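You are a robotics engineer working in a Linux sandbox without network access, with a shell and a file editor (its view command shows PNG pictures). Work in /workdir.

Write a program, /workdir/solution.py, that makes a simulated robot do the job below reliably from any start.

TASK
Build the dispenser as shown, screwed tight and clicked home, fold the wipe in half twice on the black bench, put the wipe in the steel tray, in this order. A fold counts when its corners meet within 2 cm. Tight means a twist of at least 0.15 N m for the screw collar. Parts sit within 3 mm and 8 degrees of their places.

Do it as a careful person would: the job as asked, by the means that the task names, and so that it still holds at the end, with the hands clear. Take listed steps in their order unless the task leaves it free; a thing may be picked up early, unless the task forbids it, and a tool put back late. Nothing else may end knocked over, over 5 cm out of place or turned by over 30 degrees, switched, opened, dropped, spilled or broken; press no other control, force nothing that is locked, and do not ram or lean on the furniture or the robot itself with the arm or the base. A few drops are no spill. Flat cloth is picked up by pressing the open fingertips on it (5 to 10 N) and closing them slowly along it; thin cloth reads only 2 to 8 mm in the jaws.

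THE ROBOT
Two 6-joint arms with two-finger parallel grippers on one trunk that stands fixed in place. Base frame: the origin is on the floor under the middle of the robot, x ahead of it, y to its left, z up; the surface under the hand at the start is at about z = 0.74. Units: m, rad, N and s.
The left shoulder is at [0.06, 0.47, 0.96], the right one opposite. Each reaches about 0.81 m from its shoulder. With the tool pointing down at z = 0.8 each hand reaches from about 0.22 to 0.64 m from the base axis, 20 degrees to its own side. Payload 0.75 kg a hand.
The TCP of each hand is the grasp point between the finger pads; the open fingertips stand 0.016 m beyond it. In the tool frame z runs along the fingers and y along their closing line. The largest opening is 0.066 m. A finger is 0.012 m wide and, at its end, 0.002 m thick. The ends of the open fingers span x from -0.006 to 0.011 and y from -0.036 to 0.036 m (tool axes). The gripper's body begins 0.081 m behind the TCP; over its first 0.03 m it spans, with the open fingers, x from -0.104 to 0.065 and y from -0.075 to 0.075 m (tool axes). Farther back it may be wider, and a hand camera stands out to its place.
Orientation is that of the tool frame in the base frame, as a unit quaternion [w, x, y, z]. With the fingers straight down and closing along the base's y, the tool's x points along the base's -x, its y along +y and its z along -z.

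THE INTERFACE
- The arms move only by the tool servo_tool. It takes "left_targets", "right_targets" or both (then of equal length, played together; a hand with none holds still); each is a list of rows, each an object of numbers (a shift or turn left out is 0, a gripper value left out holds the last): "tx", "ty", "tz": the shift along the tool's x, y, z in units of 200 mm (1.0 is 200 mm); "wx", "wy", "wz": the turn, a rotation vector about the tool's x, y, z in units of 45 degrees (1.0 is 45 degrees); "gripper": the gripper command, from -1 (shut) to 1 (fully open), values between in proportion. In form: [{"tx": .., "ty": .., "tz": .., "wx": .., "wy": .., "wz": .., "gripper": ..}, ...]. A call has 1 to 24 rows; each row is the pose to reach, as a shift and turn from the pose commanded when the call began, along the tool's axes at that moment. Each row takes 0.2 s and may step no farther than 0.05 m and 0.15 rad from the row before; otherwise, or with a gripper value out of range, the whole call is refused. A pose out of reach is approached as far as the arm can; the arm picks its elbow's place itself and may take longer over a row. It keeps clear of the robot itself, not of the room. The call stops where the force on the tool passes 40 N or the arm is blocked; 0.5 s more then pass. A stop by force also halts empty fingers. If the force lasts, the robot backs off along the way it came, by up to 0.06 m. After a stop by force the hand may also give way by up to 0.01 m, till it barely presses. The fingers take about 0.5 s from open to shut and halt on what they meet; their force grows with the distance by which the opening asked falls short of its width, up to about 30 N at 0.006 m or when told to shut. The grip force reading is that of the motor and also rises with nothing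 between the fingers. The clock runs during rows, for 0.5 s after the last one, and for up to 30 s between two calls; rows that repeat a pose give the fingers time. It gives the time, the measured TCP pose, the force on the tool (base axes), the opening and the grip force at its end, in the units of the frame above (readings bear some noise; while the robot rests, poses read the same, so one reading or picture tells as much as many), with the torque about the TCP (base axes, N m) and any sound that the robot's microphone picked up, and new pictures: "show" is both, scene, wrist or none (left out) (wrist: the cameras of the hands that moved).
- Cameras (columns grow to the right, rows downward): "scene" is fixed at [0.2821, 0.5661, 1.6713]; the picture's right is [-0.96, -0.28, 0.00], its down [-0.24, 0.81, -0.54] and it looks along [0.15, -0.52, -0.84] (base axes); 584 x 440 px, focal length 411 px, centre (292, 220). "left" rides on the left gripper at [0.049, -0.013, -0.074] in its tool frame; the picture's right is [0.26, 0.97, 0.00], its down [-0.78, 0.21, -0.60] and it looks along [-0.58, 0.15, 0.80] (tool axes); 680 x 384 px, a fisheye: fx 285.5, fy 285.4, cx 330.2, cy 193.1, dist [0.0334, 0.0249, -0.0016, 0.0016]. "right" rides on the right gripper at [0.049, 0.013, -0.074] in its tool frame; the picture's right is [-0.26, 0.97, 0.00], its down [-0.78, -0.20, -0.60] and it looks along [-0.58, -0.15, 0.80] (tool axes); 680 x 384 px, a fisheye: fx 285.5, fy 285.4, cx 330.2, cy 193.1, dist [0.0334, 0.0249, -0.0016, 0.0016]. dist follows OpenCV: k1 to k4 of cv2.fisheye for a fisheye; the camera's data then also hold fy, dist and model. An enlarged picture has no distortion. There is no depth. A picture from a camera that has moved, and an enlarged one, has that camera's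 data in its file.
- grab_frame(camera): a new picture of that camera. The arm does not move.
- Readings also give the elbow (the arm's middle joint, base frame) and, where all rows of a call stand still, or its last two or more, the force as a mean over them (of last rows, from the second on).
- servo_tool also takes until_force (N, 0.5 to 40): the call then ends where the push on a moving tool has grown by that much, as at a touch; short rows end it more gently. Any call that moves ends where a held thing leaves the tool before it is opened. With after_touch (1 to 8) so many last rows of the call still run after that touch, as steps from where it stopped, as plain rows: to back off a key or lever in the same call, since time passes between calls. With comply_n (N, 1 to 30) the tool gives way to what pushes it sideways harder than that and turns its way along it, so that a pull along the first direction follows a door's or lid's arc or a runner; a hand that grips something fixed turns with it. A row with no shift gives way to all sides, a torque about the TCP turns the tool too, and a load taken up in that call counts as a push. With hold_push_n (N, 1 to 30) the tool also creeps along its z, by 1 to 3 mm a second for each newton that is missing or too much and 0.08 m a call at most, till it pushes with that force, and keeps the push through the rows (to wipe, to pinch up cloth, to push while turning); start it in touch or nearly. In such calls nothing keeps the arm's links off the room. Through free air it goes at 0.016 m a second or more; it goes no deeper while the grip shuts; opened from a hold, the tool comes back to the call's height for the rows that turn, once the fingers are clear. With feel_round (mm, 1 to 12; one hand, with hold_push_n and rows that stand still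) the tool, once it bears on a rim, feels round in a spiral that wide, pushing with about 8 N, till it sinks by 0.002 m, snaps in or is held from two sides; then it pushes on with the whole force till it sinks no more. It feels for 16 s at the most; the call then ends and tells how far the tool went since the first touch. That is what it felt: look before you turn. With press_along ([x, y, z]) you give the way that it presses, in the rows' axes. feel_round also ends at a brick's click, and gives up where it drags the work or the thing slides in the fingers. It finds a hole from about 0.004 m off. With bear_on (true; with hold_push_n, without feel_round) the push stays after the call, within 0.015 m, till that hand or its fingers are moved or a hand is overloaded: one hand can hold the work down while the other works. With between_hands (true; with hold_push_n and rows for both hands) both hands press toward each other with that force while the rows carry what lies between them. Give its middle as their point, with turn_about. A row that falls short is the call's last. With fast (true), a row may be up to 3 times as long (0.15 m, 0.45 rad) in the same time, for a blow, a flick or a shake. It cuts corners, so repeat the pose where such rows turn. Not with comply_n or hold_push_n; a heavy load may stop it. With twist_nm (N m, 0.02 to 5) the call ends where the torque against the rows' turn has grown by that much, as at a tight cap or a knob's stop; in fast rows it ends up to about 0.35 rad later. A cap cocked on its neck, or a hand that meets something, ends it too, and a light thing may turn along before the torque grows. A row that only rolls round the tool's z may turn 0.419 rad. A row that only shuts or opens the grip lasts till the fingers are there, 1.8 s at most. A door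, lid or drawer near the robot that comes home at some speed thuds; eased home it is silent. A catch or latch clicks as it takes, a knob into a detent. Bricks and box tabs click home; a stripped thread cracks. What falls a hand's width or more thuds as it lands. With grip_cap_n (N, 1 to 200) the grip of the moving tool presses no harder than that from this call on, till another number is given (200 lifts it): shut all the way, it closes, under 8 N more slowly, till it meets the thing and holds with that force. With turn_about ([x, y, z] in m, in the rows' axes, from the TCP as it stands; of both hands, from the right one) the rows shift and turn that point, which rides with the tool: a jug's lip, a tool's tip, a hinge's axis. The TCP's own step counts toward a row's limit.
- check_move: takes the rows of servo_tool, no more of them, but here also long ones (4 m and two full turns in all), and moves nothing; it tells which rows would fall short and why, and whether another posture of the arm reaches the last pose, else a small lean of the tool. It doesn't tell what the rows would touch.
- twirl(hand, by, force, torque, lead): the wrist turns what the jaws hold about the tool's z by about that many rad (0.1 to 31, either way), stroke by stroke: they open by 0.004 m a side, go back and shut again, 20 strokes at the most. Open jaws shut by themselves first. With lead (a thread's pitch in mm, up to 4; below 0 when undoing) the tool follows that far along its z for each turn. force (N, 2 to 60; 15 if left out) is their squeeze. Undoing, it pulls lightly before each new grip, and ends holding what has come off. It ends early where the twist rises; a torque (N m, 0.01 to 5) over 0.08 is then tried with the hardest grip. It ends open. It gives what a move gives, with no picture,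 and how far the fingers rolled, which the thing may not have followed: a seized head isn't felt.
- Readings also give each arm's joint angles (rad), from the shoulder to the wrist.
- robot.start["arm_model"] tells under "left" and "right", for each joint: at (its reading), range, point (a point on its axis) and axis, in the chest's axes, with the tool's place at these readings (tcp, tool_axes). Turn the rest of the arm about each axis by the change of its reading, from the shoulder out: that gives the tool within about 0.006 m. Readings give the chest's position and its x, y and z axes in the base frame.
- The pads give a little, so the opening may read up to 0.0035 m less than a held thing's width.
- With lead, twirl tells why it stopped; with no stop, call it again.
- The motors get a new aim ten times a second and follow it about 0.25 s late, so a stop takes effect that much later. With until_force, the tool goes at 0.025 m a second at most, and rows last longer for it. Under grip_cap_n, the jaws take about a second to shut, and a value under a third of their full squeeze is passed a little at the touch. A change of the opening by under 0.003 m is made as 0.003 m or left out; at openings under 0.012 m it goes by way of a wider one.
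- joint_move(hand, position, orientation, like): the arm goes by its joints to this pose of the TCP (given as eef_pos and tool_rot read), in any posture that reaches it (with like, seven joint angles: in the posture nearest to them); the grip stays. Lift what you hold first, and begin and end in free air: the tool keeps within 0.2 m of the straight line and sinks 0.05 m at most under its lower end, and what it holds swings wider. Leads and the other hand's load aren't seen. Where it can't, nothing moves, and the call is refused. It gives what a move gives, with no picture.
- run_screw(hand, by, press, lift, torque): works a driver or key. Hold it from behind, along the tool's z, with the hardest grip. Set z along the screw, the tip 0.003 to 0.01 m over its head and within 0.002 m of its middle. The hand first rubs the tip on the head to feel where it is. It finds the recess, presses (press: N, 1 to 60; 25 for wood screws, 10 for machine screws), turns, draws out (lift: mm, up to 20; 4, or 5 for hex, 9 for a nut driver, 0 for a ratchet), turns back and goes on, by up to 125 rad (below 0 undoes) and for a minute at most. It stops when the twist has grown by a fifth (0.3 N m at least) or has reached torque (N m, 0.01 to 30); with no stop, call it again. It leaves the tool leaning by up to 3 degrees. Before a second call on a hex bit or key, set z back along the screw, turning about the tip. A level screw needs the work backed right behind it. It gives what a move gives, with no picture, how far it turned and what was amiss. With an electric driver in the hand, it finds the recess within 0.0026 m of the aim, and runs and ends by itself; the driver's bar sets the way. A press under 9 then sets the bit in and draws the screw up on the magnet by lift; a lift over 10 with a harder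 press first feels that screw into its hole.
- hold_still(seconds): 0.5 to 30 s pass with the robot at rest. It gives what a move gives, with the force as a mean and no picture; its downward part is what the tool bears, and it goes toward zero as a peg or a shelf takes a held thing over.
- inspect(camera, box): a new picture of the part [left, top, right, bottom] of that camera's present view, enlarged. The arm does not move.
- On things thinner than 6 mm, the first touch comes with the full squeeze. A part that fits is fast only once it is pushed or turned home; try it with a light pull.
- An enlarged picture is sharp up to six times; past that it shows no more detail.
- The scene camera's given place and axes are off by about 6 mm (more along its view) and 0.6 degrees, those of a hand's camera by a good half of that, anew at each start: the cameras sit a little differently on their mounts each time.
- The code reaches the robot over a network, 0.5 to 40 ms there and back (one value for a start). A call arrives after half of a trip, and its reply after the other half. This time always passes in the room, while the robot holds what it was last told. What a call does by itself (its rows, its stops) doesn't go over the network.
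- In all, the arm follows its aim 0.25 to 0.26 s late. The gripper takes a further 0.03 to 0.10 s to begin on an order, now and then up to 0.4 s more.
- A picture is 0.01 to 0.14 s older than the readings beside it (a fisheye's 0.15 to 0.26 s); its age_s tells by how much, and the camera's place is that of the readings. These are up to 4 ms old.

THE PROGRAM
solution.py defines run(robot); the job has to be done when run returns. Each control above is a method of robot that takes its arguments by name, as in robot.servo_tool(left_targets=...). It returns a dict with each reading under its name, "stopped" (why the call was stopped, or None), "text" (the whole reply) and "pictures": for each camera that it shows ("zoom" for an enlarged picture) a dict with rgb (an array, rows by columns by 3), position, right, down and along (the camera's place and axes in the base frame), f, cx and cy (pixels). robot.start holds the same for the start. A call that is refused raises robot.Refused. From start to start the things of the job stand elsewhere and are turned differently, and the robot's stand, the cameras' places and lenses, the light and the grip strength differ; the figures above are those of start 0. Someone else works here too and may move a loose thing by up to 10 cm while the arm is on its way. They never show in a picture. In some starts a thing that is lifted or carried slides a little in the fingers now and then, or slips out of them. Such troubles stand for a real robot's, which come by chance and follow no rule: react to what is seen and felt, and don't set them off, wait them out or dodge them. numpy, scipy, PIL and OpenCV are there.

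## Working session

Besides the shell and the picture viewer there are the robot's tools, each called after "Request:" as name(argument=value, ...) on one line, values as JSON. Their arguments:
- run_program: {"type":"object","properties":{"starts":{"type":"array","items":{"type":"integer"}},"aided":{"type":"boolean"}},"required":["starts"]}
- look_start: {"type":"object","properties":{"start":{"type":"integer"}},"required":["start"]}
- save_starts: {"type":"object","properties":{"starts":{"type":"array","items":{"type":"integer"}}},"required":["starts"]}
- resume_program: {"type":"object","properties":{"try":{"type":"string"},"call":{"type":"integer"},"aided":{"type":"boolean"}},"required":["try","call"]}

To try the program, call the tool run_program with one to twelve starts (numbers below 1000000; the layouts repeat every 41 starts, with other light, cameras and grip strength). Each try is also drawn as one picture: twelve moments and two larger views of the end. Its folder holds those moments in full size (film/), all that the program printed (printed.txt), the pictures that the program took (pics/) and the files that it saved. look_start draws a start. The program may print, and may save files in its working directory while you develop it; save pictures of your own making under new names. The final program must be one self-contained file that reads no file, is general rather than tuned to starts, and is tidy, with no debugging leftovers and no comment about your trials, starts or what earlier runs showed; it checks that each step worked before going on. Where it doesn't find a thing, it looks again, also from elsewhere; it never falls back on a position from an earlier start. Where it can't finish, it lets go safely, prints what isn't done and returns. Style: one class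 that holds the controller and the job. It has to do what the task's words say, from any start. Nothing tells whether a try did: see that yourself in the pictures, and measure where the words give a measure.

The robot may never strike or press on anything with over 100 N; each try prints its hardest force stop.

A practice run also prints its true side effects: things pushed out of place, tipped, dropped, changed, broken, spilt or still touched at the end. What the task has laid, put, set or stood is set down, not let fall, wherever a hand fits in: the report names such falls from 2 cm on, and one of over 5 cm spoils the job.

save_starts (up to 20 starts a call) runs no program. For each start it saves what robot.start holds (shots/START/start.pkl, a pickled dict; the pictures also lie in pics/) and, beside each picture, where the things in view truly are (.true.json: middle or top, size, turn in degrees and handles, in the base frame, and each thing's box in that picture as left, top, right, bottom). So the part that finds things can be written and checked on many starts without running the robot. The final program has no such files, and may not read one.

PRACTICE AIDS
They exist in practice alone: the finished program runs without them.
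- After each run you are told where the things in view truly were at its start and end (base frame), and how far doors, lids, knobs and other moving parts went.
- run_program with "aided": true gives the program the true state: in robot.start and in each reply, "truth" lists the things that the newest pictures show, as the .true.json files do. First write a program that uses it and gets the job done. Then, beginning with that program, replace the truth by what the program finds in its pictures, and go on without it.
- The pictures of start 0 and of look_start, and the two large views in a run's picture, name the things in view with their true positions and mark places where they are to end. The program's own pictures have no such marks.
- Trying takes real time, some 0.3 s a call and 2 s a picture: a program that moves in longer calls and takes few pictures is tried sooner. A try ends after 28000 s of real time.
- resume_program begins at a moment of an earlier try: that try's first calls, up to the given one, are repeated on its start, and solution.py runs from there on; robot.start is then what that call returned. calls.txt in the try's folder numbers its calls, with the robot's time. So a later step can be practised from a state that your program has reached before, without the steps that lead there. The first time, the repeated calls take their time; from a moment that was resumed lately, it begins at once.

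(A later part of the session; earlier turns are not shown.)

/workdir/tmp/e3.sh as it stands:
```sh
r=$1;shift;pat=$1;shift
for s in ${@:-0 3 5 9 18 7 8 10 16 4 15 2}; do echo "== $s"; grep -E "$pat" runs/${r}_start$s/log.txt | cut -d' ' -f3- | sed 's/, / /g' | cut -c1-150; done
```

Request:
run_program(starts=[41,42,44,46,49,50,52,53,55,57,58,60], aided=true)

```text
start 41: the program ran to its end; ended at 1099 s after 699 calls; force stops 0; side effects: none; picture: runs/037_start41/film.png
truly, at the start (base frame, m): dispenser bottle middle [0.59, 0.209, 0.783], turned -68.0 degrees; dispenser pump middle [0.66, 0.358, 0.752], turned 157.0 degrees; travel lock sleeve middle [0.44, 0.381, 0.752], turned -84.0 degrees; screw collar middle [0.506, 0.38, 0.747], turned -166.0 degrees; pump dish middle [0.322, 0.244, 0.75], turned 137.0 degrees; dust cover middle [0.355, 0.378, 0.747], turned -147.0 degrees; wipe middle [0.456, -0.036, 0.74], its own corners [[0.306, 0.127, 0.741], [0.294, -0.175, 0.741], [0.597, -0.193, 0.741], [0.609, 0.11, 0.741]], 100% lying open; black bench top [0.602, 0.0, 0.74], turned -90.0 degrees; tray top [0.46, -0.335, 0.744], turned -90.0 degrees; steel tray middle [0.46, -0.335, 0.751], turned -90.0 degrees; pump stand middle [0.585, 0.39, 0.779], turned -90.0 degrees
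truly, at the end (base frame, m): dispenser bottle middle [0.466, 0.245, 0.787], turned -90.0 degrees; travel lock sleeve middle [0.464, 0.244, 0.848], turned -100.0 degrees; screw collar middle [0.466, 0.245, 0.828], turned -176.0 degrees; dust cover middle [0.465, 0.244, 0.885], turned -133.0 degrees; wipe middle [0.465, -0.336, 0.749], its own corners [[0.426, -0.238, 0.747], [0.438, -0.25, 0.759], [0.418, -0.252, 0.753], [0.428, -0.239, 0.746]], 26% lying open; black bench top [0.602, 0.0, 0.74], turned -90.0 degrees; tray top [0.46, -0.335, 0.744], turned -90.0 degrees; steel tray middle [0.46, -0.335, 0.751], turned -90.0 degrees; pump stand middle [0.585, 0.39, 0.779], turned -90.0 degrees
Done: look over the bench.
Done: build the dispenser.
Done: fold the wipe twice.
Done: put the wipe in the tray.

start 42: the program ran to its end; ended at 1042 s after 731 calls; force stops 0; side effects: none; picture: runs/037_start42/film.png
truly, at the start (base frame, m): dispenser bottle middle [0.46, 0.356, 0.783], turned -137.0 degrees; dispenser pump middle [0.506, 0.121, 0.752], turned 75.0 degrees; travel lock sleeve middle [0.376, 0.367, 0.752], turned -98.0 degrees; screw collar middle [0.593, 0.171, 0.747], turned 10.0 degrees; pump dish middle [0.441, 0.437, 0.75], turned 75.0 degrees; dust cover middle [0.323, 0.267, 0.747], turned -163.0 degrees; wipe middle [0.436, -0.044, 0.74], its own corners [[0.286, 0.12, 0.741], [0.273, -0.183, 0.741], [0.577, -0.201, 0.741], [0.589, 0.101, 0.741]], 100% lying open; black bench top [0.602, 0.0, 0.74], turned -90.0 degrees; tray top [0.46, -0.335, 0.744], turned -90.0 degrees; pump stand middle [0.585, 0.39, 0.779], turned -90.0 degrees; dispenser leaflet middle [0.77, 0.227, 0.873], turned -81.0 degrees
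truly, at the end (base frame, m): dispenser bottle middle [0.466, 0.244, 0.787], turned -180.0 degrees; travel lock sleeve middle [0.467, 0.245, 0.848], turned -131.0 degrees; screw collar middle [0.466, 0.244, 0.828], turned -32.0 degrees; pump dish middle [0.466, 0.245, 0.874], turned 46.0 degrees; dust cover middle [0.466, 0.245, 0.885], turned -147.0 degrees; wipe middle [0.478, 0.076, 0.746], its own corners [[0.435, 0.189, 0.751], [0.307, 0.119, 0.741], [0.481, -0.123, 0.741], [0.533, 0.123, 0.741]], 67% lying open; tray top [0.46, -0.335, 0.744], turned -90.0 degrees; steel tray middle [0.46, -0.335, 0.751], turned -90.0 degrees; pump stand middle [0.585, 0.39, 0.779], turned -90.0 degrees
Done: look over the bench.
Trying again: the bottle was not between the fingers.
Trying again: the pump has been moved.
Trying again: the cover slipped out of the fingers.
Trying again: the cover would not go on.
Done: build the dispenser.
Not done: fold the wipe twice, put the wipe in the tray, because the wipe doesn't lie flat and square.

start 44: the program ran to its end; ended at 837 s after 504 calls; force stops 0; side effects: none; picture: runs/037_start44/film.png
truly, at the start (base frame, m): dispenser bottle middle [0.486, 0.415, 0.783], turned -89.0 degrees; dispenser pump middle [0.337, 0.498, 0.752], turned -64.0 degrees; travel lock sleeve middle [0.341, 0.177, 0.752], turned 51.0 degrees; screw collar middle [0.372, 0.236, 0.747], turned 82.0 degrees; pump dish middle [0.353, 0.363, 0.75], turned -86.0 degrees; dust cover middle [0.573, 0.192, 0.747], turned -78.0 degrees; wipe middle [0.487, -0.019, 0.74], its own corners [[0.327, 0.135, 0.741], [0.334, -0.168, 0.741], [0.637, -0.167, 0.741], [0.631, 0.136, 0.741]], 100% lying open; black bench top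 [0.602, 0.0, 0.74], turned -90.0 degrees; tray top [0.46, -0.335, 0.744], turned -90.0 degrees; pump stand middle [0.585, 0.39, 0.779], turned -90.0 degrees
truly, at the end (base frame, m): dispenser bottle middle [0.465, 0.245, 0.787], turned -91.0 degrees; travel lock sleeve middle [0.465, 0.243, 0.848], turned 67.0 degrees; screw collar middle [0.465, 0.245, 0.828], turned 64.0 degrees; dust cover middle [0.465, 0.244, 0.885], turned -128.0 degrees; wipe middle [0.425, -0.084, 0.745], its own corners [[0.444, 0.006, 0.746], [0.418, 0.019, 0.752], [0.404, 0.018, 0.742], [0.453, 0.005, 0.741]], 29% lying open; black bench top [0.602, 0.0, 0.74], turned -90.0 degrees; tray top [0.46, -0.335, 0.744], turned -90.0 degrees; steel tray middle [0.46, -0.335, 0.751], turned -90.0 degrees; pump stand middle [0.585, 0.39, 0.779], turned -90.0 degrees
Done: look over the bench.
Done: build the dispenser.
Not done: fold the wipe twice, put the wipe in the tray, because the wipe doesn't lie flat and square.

start 46: the program ran to its end; ended at 972 s after 573 calls; force stops 0; side effects: none; picture: runs/037_start46/film.png
truly, at the start (base frame, m): dispenser bottle middle [0.329, 0.372, 0.783], turned -122.0 degrees; dispenser pump middle [0.407, 0.229, 0.752], turned 114.0 degrees; travel lock sleeve middle [0.506, 0.435, 0.752], turned -59.0 degrees; screw collar middle [0.55, 0.349, 0.747], turned -7.0 degrees; pump dish middle [0.59, 0.232, 0.75], turned -10.0 degrees; dust cover middle [0.525, 0.524, 0.747], turned 112.0 degrees; wipe middle [0.513, 0.013, 0.74], its own corners [[0.36, 0.174, 0.741], [0.353, -0.129, 0.741], [0.657, -0.141, 0.741], [0.663, 0.161, 0.741]], 100% lying open; black bench top [0.602, 0.05, 0.74], turned -90.0 degrees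; tray top [0.46, -0.285, 0.744], turned -90.0 degrees; pump stand middle [0.585, 0.44, 0.779], turned -90.0 degrees; steel tray middle [0.46, -0.285, 0.751], turned -90.0 degrees
truly, at the end (base frame, m): dispenser bottle middle [0.465, 0.296, 0.787], turned -91.0 degrees; screw collar middle [0.465, 0.296, 0.828], turned -39.0 degrees; dust cover middle [0.465, 0.296, 0.885], turned 74.0 degrees; wipe middle [0.448, -0.285, 0.749], its own corners [[0.498, -0.194, 0.746], [0.483, -0.193, 0.75], [0.478, -0.195, 0.751], [0.499, -0.195, 0.745]], 26% lying open; black bench top [0.602, 0.05, 0.74], turned -90.0 degrees; tray top [0.46, -0.285, 0.744], turned -90.0 degrees; pump stand middle [0.585, 0.44, 0.779], turned -90.0 degrees; steel tray middle [0.46, -0.285, 0.751], turned -90.0 degrees
Done: look over the bench.
Trying again: the bottle slipped out of the fingers.
Done: build the dispenser.
Done: fold the wipe twice.
Done: put the wipe in the tray.

start 49: the program ran to its end; ended at 1111 s after 696 calls; force stops 0; side effects: none; picture: runs/037_start49/film.png
truly, at the start (base frame, m): dispenser bottle middle [0.318, 0.523, 0.783], turned 151.0 degrees; dispenser pump middle [0.603, 0.219, 0.752], turned 102.0 degrees; travel lock sleeve middle [0.605, 0.166, 0.752], turned 161.0 degrees; screw collar middle [0.308, 0.219, 0.747], turned 142.0 degrees; pump dish middle [0.623, 0.351, 0.75], turned -84.0 degrees; dust cover middle [0.41, 0.448, 0.747], turned 9.0 degrees; wipe middle [0.386, 0.023, 0.74], its own corners [[0.211, 0.16, 0.741], [0.248, -0.14, 0.741], [0.551, -0.109, 0.741], [0.513, 0.192, 0.741]], 100% lying open; black bench top [0.552, 0.05, 0.74], turned -90.0 degrees; tray top [0.41, -0.285, 0.744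], turned -90.0 degrees; pump stand middle [0.535, 0.44, 0.779], turned -90.0 degrees; steel tray middle [0.41, -0.285, 0.751], turned -90.0 degrees
truly, at the end (base frame, m): dispenser bottle middle [0.414, 0.296, 0.787], turned 90.0 degrees; travel lock sleeve middle [0.415, 0.295, 0.848], turned -97.0 degrees; screw collar middle [0.414, 0.296, 0.828], turned 134.0 degrees; pump dish middle [0.415, 0.296, 0.874], turned -100.0 degrees; dust cover middle [0.415, 0.296, 0.885], turned -23.0 degrees; wipe middle [0.389, -0.319, 0.751], its own corners [[0.441, -0.229, 0.746], [0.444, -0.24, 0.761], [0.434, -0.234, 0.752], [0.439, -0.236, 0.745]], 24% lying open; tray top [0.41, -0.285, 0.744], turned -90.0 degrees; pump stand middle [0.535, 0.44, 0.779], turned -90.0 degrees; steel tray middle [0.41, -0.285, 0.751], turned -90.0 degrees
Done: look over the bench.
Done: build the dispenser.
Done: fold the wipe twice.
Done: put the wipe in the tray.

start 50: the program ran to its end; ended at 971 s after 582 calls; force stops 0; side effects: none; picture: runs/037_start50/film.png
truly, at the start (base frame, m): dispenser bottle middle [0.397, 0.437, 0.783], turned 77.0 degrees; dispenser pump middle [0.647, 0.467, 0.752], turned 177.0 degrees; travel lock sleeve middle [0.374, 0.291, 0.752], turned 113.0 degrees; screw collar middle [0.312, 0.255, 0.747], turned -141.0 degrees; pump dish middle [0.508, 0.481, 0.75], turned 61.0 degrees; dust cover middle [0.586, 0.316, 0.747], turned 7.0 degrees; wipe middle [0.446, 0.039, 0.74], its own corners [[0.303, 0.209, 0.741], [0.277, -0.092, 0.741], [0.579, -0.124, 0.741], [0.606, 0.177, 0.741]], 100% lying open; black bench top [0.602, 0.05, 0.74], turned -90.0 degrees; tray top [0.46, -0.285, 0.744], turned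 -90.0 degrees; pump stand middle [0.585, 0.44, 0.779], turned -90.0 degrees; steel tray middle [0.46, -0.285, 0.751], turned -90.0 degrees
truly, at the end (base frame, m): dispenser bottle middle [0.465, 0.295, 0.787], turned 90.0 degrees; dispenser pump middle [0.465, 0.294, 0.814], turned 175.0 degrees; travel lock sleeve middle [0.465, 0.295, 0.848], turned 128.0 degrees; screw collar middle [0.465, 0.295, 0.828], turned -148.0 degrees; pump dish middle [0.465, 0.294, 0.874], turned 46.0 degrees; dust cover middle [0.465, 0.294, 0.885], turned 31.0 degrees; wipe middle [0.459, -0.306, 0.749], its own corners [[0.396, -0.219, 0.752], [0.407, -0.222, 0.756], [0.404, -0.232, 0.756], [0.403, -0.222, 0.746]], 25% lying open; black bench top [0.602, 0.05, 0.74], turned -90.0 degrees; tray top [0.46, -0.285, 0.744], turned -90.0 degrees; pump stand middle [0.585, 0.44, 0.779], turned -90.0 degrees; steel tray middle [0.46, -0.285, 0.751], turned -90.0 degrees
Done: look over the bench.
Done: build the dispenser.
Done: fold the wipe twice.
Done: put the wipe in the tray.

start 52: the program ran to its end; ended at 904 s after 518 calls; force stops 0; side effects: none; picture: runs/037_start52/film.png
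truly, at the start (base frame, m): dispenser bottle middle [0.411, 0.273, 0.783], turned 89.0 degrees; dispenser pump middle [0.558, 0.361, 0.752], turned -143.0 degrees; travel lock sleeve middle [0.418, 0.402, 0.752], turned 121.0 degrees; screw collar middle [0.262, 0.328, 0.747], turned 177.0 degrees; pump dish middle [0.326, 0.084, 0.75], turned 161.0 degrees; dust cover middle [0.329, 0.224, 0.747], turned -159.0 degrees; wipe middle [0.466, -0.102, 0.74], its own corners [[0.312, 0.058, 0.741], [0.307, -0.245, 0.741], [0.611, -0.255, 0.741], [0.615, 0.047, 0.741]], 100% lying open; black bench top [0.552, -0.1, 0.74], turned -90.0 degrees; tray top [0.41, -0.435, 0.744], turned -90.0 degrees; pump stand middle [0.535, 0.29, 0.779], turned -90.0 degrees; steel tray middle [0.41, -0.435, 0.751], turned -90.0 degrees; dispenser leaflet middle [0.754, 0.162, 0.873], turned -97.0 degrees
truly, at the end (base frame, m): dispenser bottle middle [0.414, 0.145, 0.787], turned 89.0 degrees; travel lock sleeve middle [0.414, 0.145, 0.848], turned 112.0 degrees; screw collar middle [0.414, 0.145, 0.828], turned 152.0 degrees; pump dish middle [0.414, 0.145, 0.874], turned -174.0 degrees; dust cover middle [0.414, 0.145, 0.885], turned -163.0 degrees; wipe middle [0.403, -0.441, 0.75], its own corners [[0.436, -0.341, 0.757], [0.459, -0.352, 0.746], [0.454, -0.348, 0.745], [0.442, -0.365, 0.758]], 26% lying open; black bench top [0.552, -0.1, 0.74], turned -90.0 degrees; tray top [0.41, -0.435, 0.744], turned -90.0 degrees; steel tray middle [0.41, -0.435, 0.751], turned -90.0 degrees; pump stand middle [0.535, 0.29, 0.779], turned -90.0 degrees
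Done: look over the bench.
Trying again: the sleeve has been moved.
Done: build the dispenser.
Done: fold the wipe twice.
Done: put the wipe in the tray.

start 53: the program ran to its end; ended at 1292 s after 843 calls; force stops 0; side effects: none; picture: runs/037_start53/film.png
truly, at the start (base frame, m): dispenser bottle middle [0.494, 0.25, 0.783], turned -178.0 degrees; dispenser pump middle [0.303, 0.32, 0.752], turned 6.0 degrees; travel lock sleeve middle [0.71, 0.487, 0.752], turned -83.0 degrees; screw collar middle [0.389, 0.546, 0.747], turned -62.0 degrees; pump dish middle [0.483, 0.534, 0.75], turned -106.0 degrees; dust cover middle [0.358, 0.46, 0.747], turned 134.0 degrees; wipe middle [0.375, 0.014, 0.74], its own corners [[0.203, 0.154, 0.741], [0.235, -0.147, 0.741], [0.537, -0.12, 0.741], [0.505, 0.18, 0.741]], 100% lying open; black bench top [0.552, 0.05, 0.74], turned -90.0 degrees; tray top [0.41, -0.285, 0.744], turned -90.0 degrees; pump stand middle [0.535, 0.44, 0.779], turned -90.0 degrees; steel tray middle [0.41, -0.285, 0.751], turned -90.0 degrees; dispenser leaflet middle [0.75, 0.124, 0.873], turned -95.0 degrees
truly, at the end (base frame, m): dispenser bottle middle [0.415, 0.295, 0.787], turned 180.0 degrees; travel lock sleeve middle [0.416, 0.294, 0.848], turned 151.0 degrees; screw collar middle [0.415, 0.295, 0.828], turned -112.0 degrees; pump dish middle [0.416, 0.294, 0.874], turned -144.0 degrees; dust cover middle [0.416, 0.294, 0.885], turned 159.0 degrees; wipe middle [0.411, -0.293, 0.75], its own corners [[0.451, -0.211, 0.745], [0.461, -0.214, 0.757], [0.479, -0.196, 0.76], [0.47, -0.257, 0.748]], 28% lying open; black bench top [0.552, 0.05, 0.74], turned -90.0 degrees; tray top [0.41, -0.285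, 0.744], turned -90.0 degrees; pump stand middle [0.535, 0.44, 0.779], turned -90.0 degrees; steel tray middle [0.41, -0.285, 0.751], turned -90.0 degrees
Done: look over the bench.
Done: build the dispenser.
Done: fold the wipe twice.
Done: put the wipe in the tray.

start 55: the program ran to its end; ended at 1020 s after 601 calls; force stops 0; side effects: none; picture: runs/037_start55/film.png
truly, at the start (base frame, m): dispenser bottle middle [0.306, 0.151, 0.783], turned 109.0 degrees; dispenser pump middle [0.588, 0.098, 0.752], turned -45.0 degrees; travel lock sleeve middle [0.456, 0.375, 0.752], turned 160.0 degrees; screw collar middle [0.578, 0.156, 0.747], turned 71.0 degrees; pump dish middle [0.403, 0.11, 0.75], turned -37.0 degrees; dust cover middle [0.628, 0.421, 0.747], turned -109.0 degrees; wipe middle [0.51, -0.129, 0.74], its own corners [[0.363, 0.037, 0.741], [0.345, -0.265, 0.741], [0.648, -0.289, 0.741], [0.666, 0.013, 0.741]], 100% lying open; black bench top [0.602, -0.1, 0.74], turned -90.0 degrees; tray top [0.46, -0.435, 0.744], turned -90.0 degrees; pump stand middle [0.585, 0.29, 0.779], turned -90.0 degrees
truly, at the end (base frame, m): dispenser bottle middle [0.464, 0.146, 0.787], turned 90.0 degrees; travel lock sleeve middle [0.464, 0.147, 0.848], turned 130.0 degrees; screw collar middle [0.464, 0.146, 0.828], turned 45.0 degrees; dust cover middle [0.464, 0.147, 0.885], turned -150.0 degrees; wipe middle [0.46, -0.452, 0.751], its own corners [[0.512, -0.379, 0.745], [0.525, -0.366, 0.755], [0.526, -0.366, 0.757], [0.506, -0.38, 0.744]], 27% lying open; black bench top [0.602, -0.1, 0.74], turned -90.0 degrees; tray top [0.46, -0.435, 0.744], turned -90.0 degrees; steel tray middle [0.46, -0.435, 0.751], turned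 -90.0 degrees; pump stand middle [0.585, 0.29, 0.779], turned -90.0 degrees
Done: look over the bench.
Done: build the dispenser.
Done: fold the wipe twice.
Done: put the wipe in the tray.

start 57: the program ran to its end; ended at 940 s after 564 calls; force stops 0; side effects: none; picture: runs/037_start57/film.png
truly, at the start (base frame, m): dispenser bottle middle [0.69, 0.466, 0.783], turned 1.0 degrees; dispenser pump middle [0.349, 0.534, 0.752], turned 19.0 degrees; travel lock sleeve middle [0.596, 0.204, 0.752], turned -46.0 degrees; screw collar middle [0.377, 0.346, 0.747], turned 109.0 degrees; pump dish middle [0.306, 0.214, 0.75], turned -11.0 degrees; dust cover middle [0.674, 0.102, 0.747], turned 24.0 degrees; wipe middle [0.485, -0.025, 0.74], its own corners [[0.328, 0.132, 0.741], [0.329, -0.171, 0.741], [0.633, -0.175, 0.741], [0.631, 0.127, 0.741]], 100% lying open; black bench top [0.602, 0.0, 0.74], turned -90.0 degrees; tray top [0.46, -0.335, 0.744], turned -90.0 degrees; pump stand middle [0.585, 0.39, 0.779], turned -90.0 degrees; steel tray middle [0.46, -0.335, 0.751], turned -90.0 degrees
truly, at the end (base frame, m): dispenser bottle middle [0.465, 0.246, 0.787], turned -91.0 degrees; dispenser pump middle [0.465, 0.246, 0.814], turned 9.0 degrees; travel lock sleeve middle [0.465, 0.246, 0.848], turned -78.0 degrees; screw collar middle [0.465, 0.246, 0.828], turned 88.0 degrees; pump dish middle [0.465, 0.246, 0.874], turned 11.0 degrees; dust cover middle [0.465, 0.246, 0.885], turned -63.0 degrees; wipe middle [0.456, -0.338, 0.749], its own corners [[0.499, -0.243, 0.758], [0.512, -0.25, 0.763], [0.502, -0.268, 0.76], [0.513, -0.26, 0.746]], 26% lying open; black bench top [0.602, 0.0, 0.74], turned -90.0 degrees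; tray top [0.46, -0.335, 0.744], turned -90.0 degrees; steel tray middle [0.46, -0.335, 0.751], turned -90.0 degrees; pump stand middle [0.585, 0.39, 0.779], turned -90.0 degrees
Done: look over the bench.
Done: build the dispenser.
Done: fold the wipe twice.
Done: put the wipe in the tray.

start 58: the program ran to its end; ended at 960 s after 560 calls; force stops 0; side effects: none; picture: runs/037_start58/film.png
truly, at the start (base frame, m): dispenser bottle middle [0.375, 0.394, 0.783], turned 78.0 degrees; dispenser pump middle [0.514, 0.173, 0.752], turned -178.0 degrees; travel lock sleeve middle [0.494, 0.431, 0.752], turned 139.0 degrees; screw collar middle [0.513, 0.298, 0.747], turned 169.0 degrees; pump dish middle [0.375, 0.296, 0.75], turned -151.0 degrees; dust cover middle [0.66, 0.194, 0.747], turned -172.0 degrees; wipe middle [0.467, -0.095, 0.74], its own corners [[0.31, 0.062, 0.741], [0.31, -0.24, 0.741], [0.614, -0.246, 0.741], [0.614, 0.056, 0.741]], 100% lying open; black bench top [0.602, -0.05, 0.74], turned -90.0 degrees; tray top [0.46, -0.385, 0.744], turned -90.0 degrees; pump stand middle [0.585, 0.34, 0.779], turned -90.0 degrees; steel tray middle [0.46, -0.385, 0.751], turned -90.0 degrees
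truly, at the end (base frame, m): dispenser bottle middle [0.466, 0.194, 0.787], turned 90.0 degrees; dispenser pump middle [0.466, 0.194, 0.814], turned 98.0 degrees; travel lock sleeve middle [0.466, 0.193, 0.848], turned 117.0 degrees; screw collar middle [0.466, 0.194, 0.828], turned 147.0 degrees; pump dish middle [0.466, 0.194, 0.874], turned -150.0 degrees; dust cover middle [0.466, 0.194, 0.885], turned -148.0 degrees; wipe middle [0.465, -0.396, 0.751], its own corners [[0.418, -0.305, 0.756], [0.426, -0.305, 0.753], [0.421, -0.317, 0.755], [0.433, -0.301, 0.747]], 23% lying open; tray top [0.46, -0.385, 0.744], turned -90.0 degrees; steel tray middle [0.46, -0.385, 0.751], turned -90.0 degrees; pump stand middle [0.585, 0.34, 0.779], turned -90.0 degrees
Done: look over the bench.
Done: build the dispenser.
Done: fold the wipe twice.
Done: put the wipe in the tray.

start 60: the program ran to its end; ended at 843 s after 505 calls; force stops 0; side effects: none; picture: runs/037_start60/film.png
truly, at the start (base frame, m): dispenser bottle middle [0.361, 0.34, 0.783], turned -123.0 degrees; dispenser pump middle [0.552, 0.399, 0.752], turned -162.0 degrees; travel lock sleeve middle [0.66, 0.157, 0.752], turned 83.0 degrees; screw collar middle [0.471, 0.376, 0.747], turned -37.0 degrees; pump dish middle [0.46, 0.258, 0.75], turned -101.0 degrees; dust cover middle [0.647, 0.241, 0.747], turned 76.0 degrees; wipe middle [0.525, -0.056, 0.74], its own corners [[0.366, 0.099, 0.741], [0.371, -0.203, 0.741], [0.674, -0.205, 0.741], [0.67, 0.098, 0.741]], 100% lying open; black bench top [0.652, 0.0, 0.74], turned -90.0 degrees; tray top [0.51, -0.335, 0.744], turned -90.0 degrees; steel tray middle [0.51, -0.335, 0.751], turned -90.0 degrees; pump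 stand middle [0.635, 0.39, 0.779], turned -90.0 degrees
truly, at the end (base frame, m): dispenser bottle middle [0.515, 0.245, 0.787], turned -92.0 degrees; travel lock sleeve middle [0.516, 0.245, 0.848], turned 171.0 degrees; screw collar middle [0.515, 0.245, 0.828], turned -67.0 degrees; dust cover middle [0.516, 0.245, 0.885], turned 62.0 degrees; wipe middle [0.511, -0.349, 0.75], its own corners [[0.455, -0.27, 0.745], [0.452, -0.26, 0.759], [0.456, -0.27, 0.762], [0.459, -0.27, 0.745]], 25% lying open; tray top [0.51, -0.335, 0.744], turned -90.0 degrees; steel tray middle [0.51, -0.335, 0.751], turned -90.0 degrees; pump stand middle [0.635, 0.39, 0.779], turned -90.0 degrees
Done: look over the bench.
Done: build the dispenser.
Done: fold the wipe twice.
Done: put the wipe in the tray.
```

```bash
cd /workdir && bash tmp/e3.sh 037 "PLAN|STACK|AT |SEEN 2|WIDTHS|MISHAP|OUTSIDE" 41 42 44 46 49 50
```

```text
== 41
PLAN 1 26.4 l2.1 r0.8 ((526 145 0) (312 -69 0) (414 -172 0) (629 42 0))
WIDTHS 0.0022 0.0016
AT 1 down l tip (12 18 9) corners (3 7 10) (3 -1 1) w 2.0
AT 1 down r tip (13 17 12) corners (6 11 12) (0 1 1) w 1.6
STACK 1 laid (0 0 1) (4 4 4) max 6
STACK 1 laid (0 0 1) (7 11 1) max 13
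STACK 1 found (0 0 1) (4 4 4) max 6
STACK 1 found (0 0 1) (7 11 1) max 13
PLAN 2 20.4 l8.5 r9.7 ((419 39 0) (524 -61 0) (420 -171 0) (315 -71 0))
SEEN 2 l (1 -2) truth (14 7 2) (2 0 1) bare 518 blunt 1.5 #33
SEEN 2 r (-5 -5) truth  bare 217 blunt 2.5 #34
WIDTHS 0.0025 0.0019
SEEN 2 l (6 -5) truth (8 -1 3) (5 -2 1) bare 547 blunt 3.7 #35
AT 2 down l tip (40 28 21) corners (-2 0 6) (43 31 26) (48 31 34) (-2 2 1) w 2.3
AT 2 down r tip (41 29 16) corners  w 2.0
STACK 2 laid (-3 5 1) (0 -3 2) (15 12 24) (17 -1 25) max 31
STACK 2 smooth (2 -1 1) (1 -3 0) (2 9 14) (10 -7 9) max 18
STACK 2 found (2 -1 1) (1 -3 0) (2 9 14) (10 -7 9) max 18
PLAN 3 1.6 r0.6 
WIDTHS 0.0013
AT 3 down r tip (15 15 15) corners  w 1.3
STACK 3 laid (-22 23 2) (-1 -2 1) (9 12 13) (14 -7 7) max 21
OUTSIDE 45
== 42
MISHAP the bottle was not between the fingers
MISHAP the pump has been moved
MISHAP the cover slipped out of the fingers
MISHAP the cover would not go on
== 44
PLAN 1 26.7 l2.0 r0.8 ((524 150 0) (309 -65 0) (412 -167 0) (626 47 0))
WIDTHS 0.0022 0.0019
AT 1 down l tip (12 19 9) corners (1 8 12) (3 1 1) w 1.9
AT 1 down r tip (15 16 12) corners (7 8 7) (-3 1 1) w 1.9
STACK 1 laid (0 0 1) (-5 11 6) max 13
STACK 1 laid (0 0 1) (14 7 1) max 16
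STACK 1 found (0 0 1) (-5 11 6) max 13
STACK 1 found (0 0 1) (14 7 1) max 16
PLAN 2 20.6 l7.9 r10.2 ((412 45 0) (514 -59 0) (405 -165 0) (304 -61 0))
SEEN 2 l (1 -2) truth (11 15 2) (3 1 1) bare 423 blunt 0.7 #22
SEEN 2 r (-2 -4) truth  bare 350 blunt 1.6 #23
WIDTHS 0.0019 0.0016
SEEN 2 r (-4 18) truth  bare 554 blunt 3.4 #24
WIDTHS 0.0022
SEEN 2 l (15 37) truth (-2 62 7) (-8 70 1) bare 707 blunt 18.8 #25
AT 2 down l tip (38 29 22) corners (-8 36 9) (41 31 24) (38 27 35) (-14 42 1) w 1.9
AT 2 down r tip (41 34 19) corners  w 1.9
STACK 2 laid (-14 42 1) (6 -7 6) (43 -26 22) (81 -28 25) max 89
STACK 2 smooth (-7 35 1) (6 -7 5) (18 -33 11) (30 -41 1) max 51
== 46
MISHAP the bottle slipped out of the fingers
PLAN 1 25.4 l1.5 r0.9 ((528 189 0) (313 -25 0) (416 -127 0) (630 87 0))
WIDTHS 0.0018 0.0016
AT 1 down l tip (13 17 10) corners (6 10 9) (3 0 1) w 1.6
AT 1 down r tip (15 16 10) corners (6 6 9) (-6 0 1) w 1.6
STACK 1 laid (0 0 1) (3 7 1) max 8
STACK 1 laid (0 0 1) (13 4 1) max 13
STACK 1 found (0 0 1) (3 7 1) max 8
STACK 1 found (0 0 1) (13 4 1) max 13
PLAN 2 20.0 l7.2 r10.4 ((423 76 0) (525 -27 0) (417 -133 0) (315 -30 0))
SEEN 2 l (-1 -4) truth (6 11 2) (2 -1 1) bare 400 blunt 0.7 #24
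SEEN 2 r (-3 -1) truth  bare 347 blunt 2.7 #25
WIDTHS 0.0022 0.0016
SEEN 2 r (-3 21) truth  bare 547 blunt 1.9 #26
WIDTHS 0.0032
SEEN 2 l (-5 18) truth (-1 28 2) (-3 27 1) bare 663 blunt 11.4 #27
AT 2 down l tip (38 28 19) corners (-5 16 5) (44 31 28) (37 26 37) (-5 21 1) w 2.2
AT 2 down r tip (40 29 17) corners  w 2.7
STACK 2 laid (-5 21 1) (0 -6 1) (18 -13 24) (18 -10 22) max 33
STACK 2 smooth (4 13 1) (1 -6 2) (12 -19 4) (14 -17 5) max 23
STACK 2 found (4 13 1) (1 -6 2) (12 -19 4) (14 -17 5) max 23
PLAN 3 1.9 r0.6 
WIDTHS 0.0015
AT 3 down r tip (17 14 15) corners  w 1.5
STACK 3 laid (15 -16 1) (1 -1 1) (15 -4 5) (21 -3 6) max 22
OUTSIDE 11
== 49
PLAN 1 27.2 l6.3 r1.8 ((572 138 0) (310 -13 0) (383 -139 0) (645 13 0))
WIDTHS 0.0024 0.0021
AT 1 down l tip (13 18 11) corners (12 5 1) (-3 -5 1) w 2.4
AT 1 down r tip (15 18 14) corners (8 14 13) (0 5 1) w 2.1
STACK 1 laid (0 0 1) (18 3 1) max 18
STACK 1 laid (0 0 1) (21 17 0) max 27
STACK 1 found (0 0 1) (18 3 1) max 18
STACK 1 found (0 0 1) (21 17 0) max 27
PLAN 2 16.7 l7.0 r7.7 ((470 63 0) (541 -64 0) (409 -138 0) (338 -11 0))
SEEN 2 l (-5 -2) truth (16 22 1) (-1 1 1) bare 272 blunt 1.0 #32
SEEN 2 r (-8 8) truth  bare 144 blunt 3.1 #33
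WIDTHS 0.0030 0.0015
SEEN 2 r (-8 18) truth  bare 483 blunt 5.1 #34
WIDTHS 0.0036
SEEN 2 l (25 12) truth (20 20 1) (21 16 1) bare 563 blunt 4.7 #35
AT 2 down l tip (40 26 17) corners (11 -1 1) (33 21 21) (30 16 42) (13 8 1) w 3.0
AT 2 down r tip (42 26 12) corners  w 3.3
STACK 2 laid (11 8 1) (-2 -9 0) (3 4 22) (-1 -7 24) max 26
STACK 2 smooth (16 8 1) (-2 -10 0) (-8 -2 10) (-8 -9 9) max 15
STACK 2 found (16 8 1) (-2 -10 0) (-8 -2 10) (-8 -9 9) max 15
PLAN 3 1.3 r0.6 
WIDTHS 0.0036
AT 3 down r tip (15 15 17) corners  w 1.8
STACK 3 laid (36 25 1) (-4 -5 1) (-5 5 16) (5 -4 7) max 18
OUTSIDE 119
== 50
PLAN 1 25.4 l1.6 r0.9 ((526 187 0) (311 -27 0) (414 -130 0) (628 85 0))
WIDTHS 0.0022 0.0020
AT 1 down l tip (13 17 14) corners (5 8 7) (3 2 1) w 2.2
AT 1 down r tip (14 18 13) corners (5 7 14) (-1 1 1) w 2.0
STACK 1 laid (0 0 1) (-8 5 0) max 9
STACK 1 laid (0 0 1) (-3 5 0) max 6
STACK 1 found (0 0 1) (-8 5 0) max 9
STACK 1 found (0 0 1) (-3 5 0) max 6
PLAN 2 19.3 l7.0 r9.8 ((434 83 0) (531 -24 0) (419 -126 0) (322 -19 0))
SEEN 2 l (1 0) truth (8 0 1) (2 3 1) bare 530 blunt 2.1 #31
SEEN 2 r (-3 8) truth  bare 379 blunt 2.6 #32
WIDTHS 0.0032 0.0025
SEEN 2 l (-2 6) truth (1 3 1) (-1 14 1) bare 552 blunt 2.0 #33
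AT 2 down l tip (39 29 20) corners (16 -1 8) (40 25 39) (40 30 39) (19 8 1) w 3.0
AT 2 down r tip (42 34 16) corners  w 2.7
STACK 2 laid (15 13 1) (-1 -13 9) (-1 -4 21) (9 3 31) max 32
STACK 2 smooth (21 8 1) (-1 -14 2) (-6 -7 11) (-2 -7 10) max 14
STACK 2 found (21 8 1) (-1 -14 2) (-6 -7 11) (-2 -7 10) max 14
PLAN 3 1.7 r0.6 
WIDTHS 0.0020
AT 3 down r tip (16 14 15) corners  w 2.0
STACK 3 laid (16 7 2) (-2 -7 6) (-1 4 10) (10 3 10) max 16
OUTSIDE 17
```

```bash
cd /workdir && bash tmp/e3.sh 037 "PLAN|STACK|AT 2|SEEN 2|WIDTHS|MISHAP|OUTSIDE" 52 53 55 57 58 60 | grep -v "STACK 1 found"
```

```text
== 52
MISHAP the sleeve has been moved
PLAN 1 45.6 l2.2 r1.5 ((302 -122 0) (564 -273 0) (637 -148 0) (374 4 0))
WIDTHS 0.0019 0.0021
STACK 1 laid (0 0 1) (-1 4 0) max 4
STACK 1 laid (0 0 1) (2 7 1) max 7
PLAN 2 37.5 r7.2 l17.7 ((465 -191 0) (532 -63 0) (398 7 0) (331 -121 0))
SEEN 2 r (-1 3) truth (5 0 1) (1 2 1) bare 297 blunt 1.9 #23
SEEN 2 l (6 9) truth  bare 526 blunt 2.1 #24
WIDTHS 0.0022 0.0021
SEEN 2 r (7 -6) truth (17 -8 2) (10 -9 1) bare 596 blunt 5.9 #25
AT 2 down r tip (41 29 20) corners (40 20 43) (8 -3 3) (0 1 1) (37 25 39) w 2.2
AT 2 down l tip (42 33 19) corners  w 1.9
STACK 2 laid (0 -2 1) (12 -12 0) (-9 3 28) (16 9 23) max 38
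STACK 2 smooth (5 -7 1) (10 -10 2) (-16 3 14) (1 11 14) max 31
STACK 2 found (5 -7 1) (10 -10 2) (-16 3 14) (1 11 14) max 31
PLAN 3 12.7 r1.1 
WIDTHS 0.0022
STACK 3 laid (-12 11 1) (5 -4 1) (-10 16 12) (15 15 13) max 27
OUTSIDE 47
== 53
PLAN 1 29.9 l2.6 r2.4 ((396 -129 0) (610 86 0) (508 188 0) (294 -26 0))
WIDTHS 0.0009 0.0026
WIDTHS 0.0015
STACK 1 laid (0 0 1) (1 52 10) max 53
STACK 1 laid (0 0 1) (-7 6 0) max 9
PLAN 9 44.6 l0.3 l0.4 ((396 -129 0) (610 86 0) (508 188 0) (294 -26 0))
STACK 9 slid (0 0 1) (-13 49 4) max 51
STACK 9 slid (0 0 1) (-4 0 0) max 4
STACK 9 found (0 0 1) (-13 49 4) max 51
STACK 9 found (0 0 1) (-4 0 0) max 4
PLAN 2 23.2 r10.7 l8.1 ((522 -3 0) (423 102 0) (312 -2 0) (412 -107 0))
SEEN 2 r (0 2) truth (0 3 1) (0 -1 1) bare 124 blunt 3.3 #47
SEEN 2 l (-5 10) truth  bare 686 blunt 12.4 #48
WIDTHS 0.0020 0.0079
SEEN 2 r (20 22) truth (16 41 1) (71 23 6) bare 708 blunt 16.8 #49
AT 2 down r tip (42 29 15) corners (17 25 1) (46 39 36) (72 11 3) w 2.0
AT 2 down l tip (41 28 20) corners  w 7.3
STACK 2 laid (17 26 1) (55 -14 3) (1 -25 28) (107 97 20) max 161
STACK 2 smooth (18 22 1) (41 -6 2) (-14 -31 13) (103 97 18) max 173
STACK 2 found (18 22 1) (41 -6 2) (-14 -31 13) (103 97 18) max 173
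PLAN 3 4.0 r0.8 
WIDTHS 0.0022
STACK 3 laid (4 22 1) (49 -10 3) (-9 -30 15) (5 -9 12) max 63
OUTSIDE 207
== 55
PLAN 1 34.0 l4.7 r0.8 ((586 142 0) (372 -73 0) (475 -175 0) (689 39 0))
WIDTHS 0.0021 0.0018
STACK 1 laid (0 0 1) (-7 0 11) max 13
STACK 1 laid (0 0 1) (8 11 1) max 14
PLAN 2 24.6 l9.6 r12.1 ((488 42 0) (592 -59 0) (487 -167 0) (383 -66 0))
SEEN 2 l (-2 1) truth (10 9 2) (-1 1 1) bare 525 blunt 0.7 #22
SEEN 2 r (-8 9) truth  bare 442 blunt 2.5 #23
WIDTHS 0.0024 0.0021
AT 2 down l tip (38 29 23) corners (8 8 6) (39 32 39) (37 35 44) (12 10 1) w 2.1
AT 2 down r tip (40 43 18) corners  w 2.1
STACK 2 laid (12 10 1) (-4 -3 0) (-15 -8 17) (-13 -1 16) max 24
STACK 2 smooth (20 3 1) (-6 -4 0) (-19 -11 14) (-23 -5 11) max 26
STACK 2 found (20 3 1) (-6 -4 0) (-19 -11 14) (-23 -5 11) max 26
PLAN 3 2.5 r0.6 
WIDTHS 0.0024
STACK 3 laid (23 24 0) (-6 0 1) (-21 -10 11) (-22 -10 13) max 27
OUTSIDE 35
== 57
PLAN 1 26.6 l2.1 r0.8 ((525 152 0) (311 -62 0) (414 -164 0) (628 50 0))
WIDTHS 0.0022 0.0015
STACK 1 laid (0 0 1) (-1 4 11) max 12
STACK 1 laid (0 0 1) (-21 13 0) max 25
PLAN 2 20.0 l7.7 r9.8 ((445 44 0) (539 -66 0) (424 -164 0) (330 -54 0))
SEEN 2 l (0 0) truth (12 2 1) (0 24 1) bare 216 blunt 12.1 #23
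SEEN 2 r (3 -9) truth  bare 404 blunt 2.2 #24
WIDTHS 0.0022 0.0022
SEEN 2 l (6 6) truth (16 9 15) (10 15 1) bare 599 blunt 2.3 #25
AT 2 down l tip (39 29 22) corners (22 1 24) (45 35 36) (39 32 21) (8 15 1) w 2.0
AT 2 down r tip (41 32 17) corners  w 2.2
STACK 2 laid (5 26 1) (8 -18 19) (6 -14 28) (29 2 17) max 34
STACK 2 smooth (4 26 1) (2 -23 8) (-11 -16 14) (8 1 18) max 27
STACK 2 found (4 26 1) (2 -23 8) (-11 -16 14) (8 1 18) max 27
PLAN 3 1.9 r0.6 
WIDTHS 0.0032
STACK 3 laid (5 3 2) (11 -19 12) (-1 -10 17) (12 6 14) max 25
OUTSIDE 11
== 58
PLAN 1 27.4 l4.4 r0.8 ((571 115 0) (308 -36 0) (381 -162 0) (643 -10 0))
WIDTHS 0.0021 0.0015
STACK 1 laid (0 0 1) (-3 15 13) max 20
STACK 1 laid (0 0 1) (2 2 1) max 3
PLAN 2 20.9 l9.3 r8.7 ((451 37 0) (525 -88 0) (395 -166 0) (321 -41 0))
SEEN 2 l (1 -1) truth (5 4 2) (3 1 1) bare 465 blunt 0.6 #24
SEEN 2 r (-4 12) truth  bare 449 blunt 2.0 #25
WIDTHS 0.0030 0.0034
SEEN 2 l (11 -16) truth (25 -14 16) (8 -7 1) bare 543 blunt 3.2 #26
AT 2 down l tip (38 28 21) corners (17 -5 10) (30 12 17) (33 18 40) (7 9 1) w 2.9
AT 2 down r tip (41 27 15) corners  w 1.9
STACK 2 laid (7 7 1) (12 -11 14) (7 -6 16) (11 -3 25) max 27
STACK 2 smooth (7 7 1) (9 -17 5) (4 -14 4) (7 -10 12) max 20
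STACK 2 found (7 7 1) (9 -17 5) (4 -14 4) (7 -10 12) max 20
PLAN 3 2.3 r0.6 
WIDTHS 0.0023
STACK 3 laid (-8 35 3) (7 -14 9) (5 -6 6) (18 -9 8) max 22
OUTSIDE 8
== 60
PLAN 1 29.0 l3.2 r0.8 ((563 147 0) (349 -67 0) (451 -170 0) (666 44 0))
WIDTHS 0.0020 0.0020
STACK 1 laid (0 0 1) (-3 7 5) max 9
STACK 1 laid (0 0 1) (4 6 1) max 7
PLAN 2 22.2 l7.4 r11.8 ((456 49 0) (551 -61 0) (436 -159 0) (341 -50 0))
SEEN 2 l (1 -1) truth (8 4 2) (2 0 1) bare 418 blunt 0.8 #22
SEEN 2 r (-4 7) truth  bare 349 blunt 2.1 #23
WIDTHS 0.0024 0.0020
SEEN 2 l (5 6) truth (11 5 3) (8 9 1) bare 541 blunt 3.7 #24
AT 2 down l tip (41 28 21) corners (15 2 1) (47 35 34) (56 29 40) (14 9 1) w 2.4
AT 2 down r tip (42 38 16) corners  w 2.4
STACK 2 laid (12 11 1) (1 -7 0) (-8 -6 23) (0 -5 24) max 25
STACK 2 smooth (16 7 1) (1 -7 0) (-15 -11 6) (-12 -6 13) max 20
STACK 2 found (16 7 1) (1 -7 0) (-15 -11 6) (-12 -6 13) max 20
PLAN 3 2.0 r0.6 
WIDTHS 0.0020
STACK 3 laid (12 9 1) (1 -4 0) (-9 -9 14) (0 -3 17) max 19
OUTSIDE 272
```

```bash
cd /workdir; ls runs/037_start42 | head -80; grep -n -E "MISHAP|locate|plan |gripped" runs/037_start42/log.txt | cut -c1-160
```

```text
calls.txt
film
film.png
log.txt
pics
printed.txt
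solution.py
state_bottle.pkl
state_collar.pkl
state_cover.pkl
state_dish.pkl
state_pump.pkl
state_sleeve.pkl
state_survey.pkl
t00.pkl
t00_sight_nest.jpg
t01_bottle_done.jpg
t02.pkl
t02_sight_pump.jpg
t03_pump_done.jpg
t04_collar_done.jpg
t05_collar_screwed.jpg
t06_sleeve_caught.jpg
t07_sleeve_caught.jpg
t08_sleeve_done.jpg
t09_dish_caught.jpg
t10_dish_caught.jpg
t11_dish_done.jpg
t12_cover_caught.jpg
t13_cover_caught.jpg
t14_cover_caught.jpg
t15_cover_caught.jpg
t16.pkl
t16_held_cover.jpg
t17_cover_slipped.jpg
t18.pkl
t18_sight_dish.jpg
t19_cover_caught.jpg
t20.pkl
t20_sight_dish.jpg
t21_cover_caught.jpg
t22_cover_caught.jpg
t23_cover_caught.jpg
t24_cover_caught.jpg
t25_cover_caught.jpg
t26_cover_caught.jpg
t27_cover_caught.jpg
t28_cover_caught.jpg
t29_cover_caught.jpg
t30_cover_caught.jpg
t31_cover_caught.jpg
t32_cover_caught.jpg
t33_cover_caught.jpg
t34_cover_done.jpg
t35.pkl
t35_wipe.jpg
t36.pkl
t36_wipe.jpg
t37.pkl
t37_wipe.jpg
t38_end.jpg
t39_cover_end.jpg
1:48 74s locate leaflet 1.1090 [0.775 0.211 0.74 ]
2:48 74s locate bottle 1.8485 [0.463 0.346 0.74 ]
3:48 74s locate collar 1.7243 [0.592 0.157 0.74 ]
4:48 74s locate sleeve 1.7616 [0.379 0.359 0.74 ]
5:48 74s locate cover 1.7944 [0.324 0.259 0.74 ]
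6:48 74s locate stand 1.6749 [0.59  0.382 0.74 ]
7:48 74s locate nest 1.4120 [0.468 0.238 0.74 ]
8:48 74s locate dish 1.6258 [0.446 0.431 0.74 ]
9:48 74s locate pump 1.4317 [0.523 0.111 0.754]
10:48 74s locate tray 2.0019 [ 0.46  -0.341  0.74 ]
14:48 74s plan pump 0.8675 -1.5708 [-0.721  0.933  1.097  0.188  0.988 -0.557] [-0.579  0.506  1.965 -0.146  0.609  1.22 ]
19:55 115s gripped 0.0137 [ 0.9  0.7 -1.9  2.3  2.6 -0.6]
23:64 129s plan bottle 0.2842 0.0000 [-0.322  0.432  1.785  0.093  0.935  1.31 ] [-0.548  0.552  1.555  0.093  1.044  1.828]
28:72 144s gripped 0.0000 [-0.4  1.4 -1.3  1.6 -0.6  1.1]
29:75 147s MISHAP the bottle was not between the fingers
30:84 158s locate bottle 1.9422 [0.542 0.317 0.74 ]
31:84 158s plan bottle 0.2900 0.0000 [-0.329  0.678  1.34   0.094  1.133 -0.51 ] [-0.54   0.566  1.532  0.093  1.054  0.02 ]
36:91 168s gripped 0.0277 [ 0.9 -0.2 -1.5  1.9  2.9 -4.5]
46:110 189s plan pump 2.3868 -0.8727 [-0.876  0.84   1.384  0.442  1.367  0.573] [-0.211  0.721  1.418 -0.722  1.45   2.228]
48:113 196s MISHAP the pump has been moved
49:122 207s locate pump 1.5278 [0.398 0.224 0.754]
50:122 207s plan pump 2.4984 -0.8727 [-0.854  0.867  1.329  0.42   1.41   0.543] [-0.211  0.721  1.418 -0.722  1.45   2.228]
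55:129 220s gripped 0.0110 [ 0.2  1.1 -0.1 -3.7 -3.1 -0. ]
68:151 251s plan collar 1.5590 -0.3491 [-0.545  0.955  1.099  0.096  0.748  0.007] [-0.453  0.398  1.827 -0.239  0.667  0.875]
74:160 267s gripped 0.0399 [-0.9  0.5  0.3 -2.6  9.   1. ]
99:229 409s plan sleeve 0.7851 0.0000 [-0.349  0.401  2.155  0.093  0.595 -0.25 ] [-0.538  0.522  1.507  0.093  1.122 -0.232]
104:236 421s gripped 0.0213 [ 1.1  0.7 -0.7  1.1 -2.8  3.8]
138:292 484s plan dish 0.4548 0.0000 [-0.118  0.501  1.951  0.093  0.699 -0.507] [-0.536  0.482  1.471  0.093  1.199 -0.492]
143:299 496s gripped 0.0452 [-0.7  0.7 -1.2  2.2 -3.1  6.2]
183:364 570s plan cover 0.8912 0.0000 [-0.696  0.423  2.151  0.093  0.578  0.264] [-0.542  0.475  1.459  0.093  1.218  0.288]
188:371 583s gripped 0.0532 [-0.2  0.  -0.7  1.6  2.4 -4.1]
220:432 649s MISHAP the cover slipped out of the fingers
222:442 662s locate cover 0.7500 False
223:469 699s locate cover 2.0808 [0.357 0.061 0.74 ]
224:469 699s plan cover 0.7165 0.0000 [-0.97   0.813  1.35   0.093  0.988 -0.253] [-0.538  0.475  1.459  0.093  1.218 -0.232]
229:476 712s gripped 0.0532 [-0.2 -1.6 -0.5 -5.6 -0.1  3.4]
322:659 918s MISHAP the cover would not go on
323:659 918s plan cover 0.7110 0.0000 [-0.967  0.808  1.36   0.093  0.983 -0.253] [-0.538  0.475  1.459  0.093  1.218 -0.232]
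328:666 927s gripped 0.0528 [ 0.5 -0.2 -0.9 -1.8 -3.6  3. ]
342:698 967s locate tray 1.9144 [ 0.459 -0.34   0.74 ]
```

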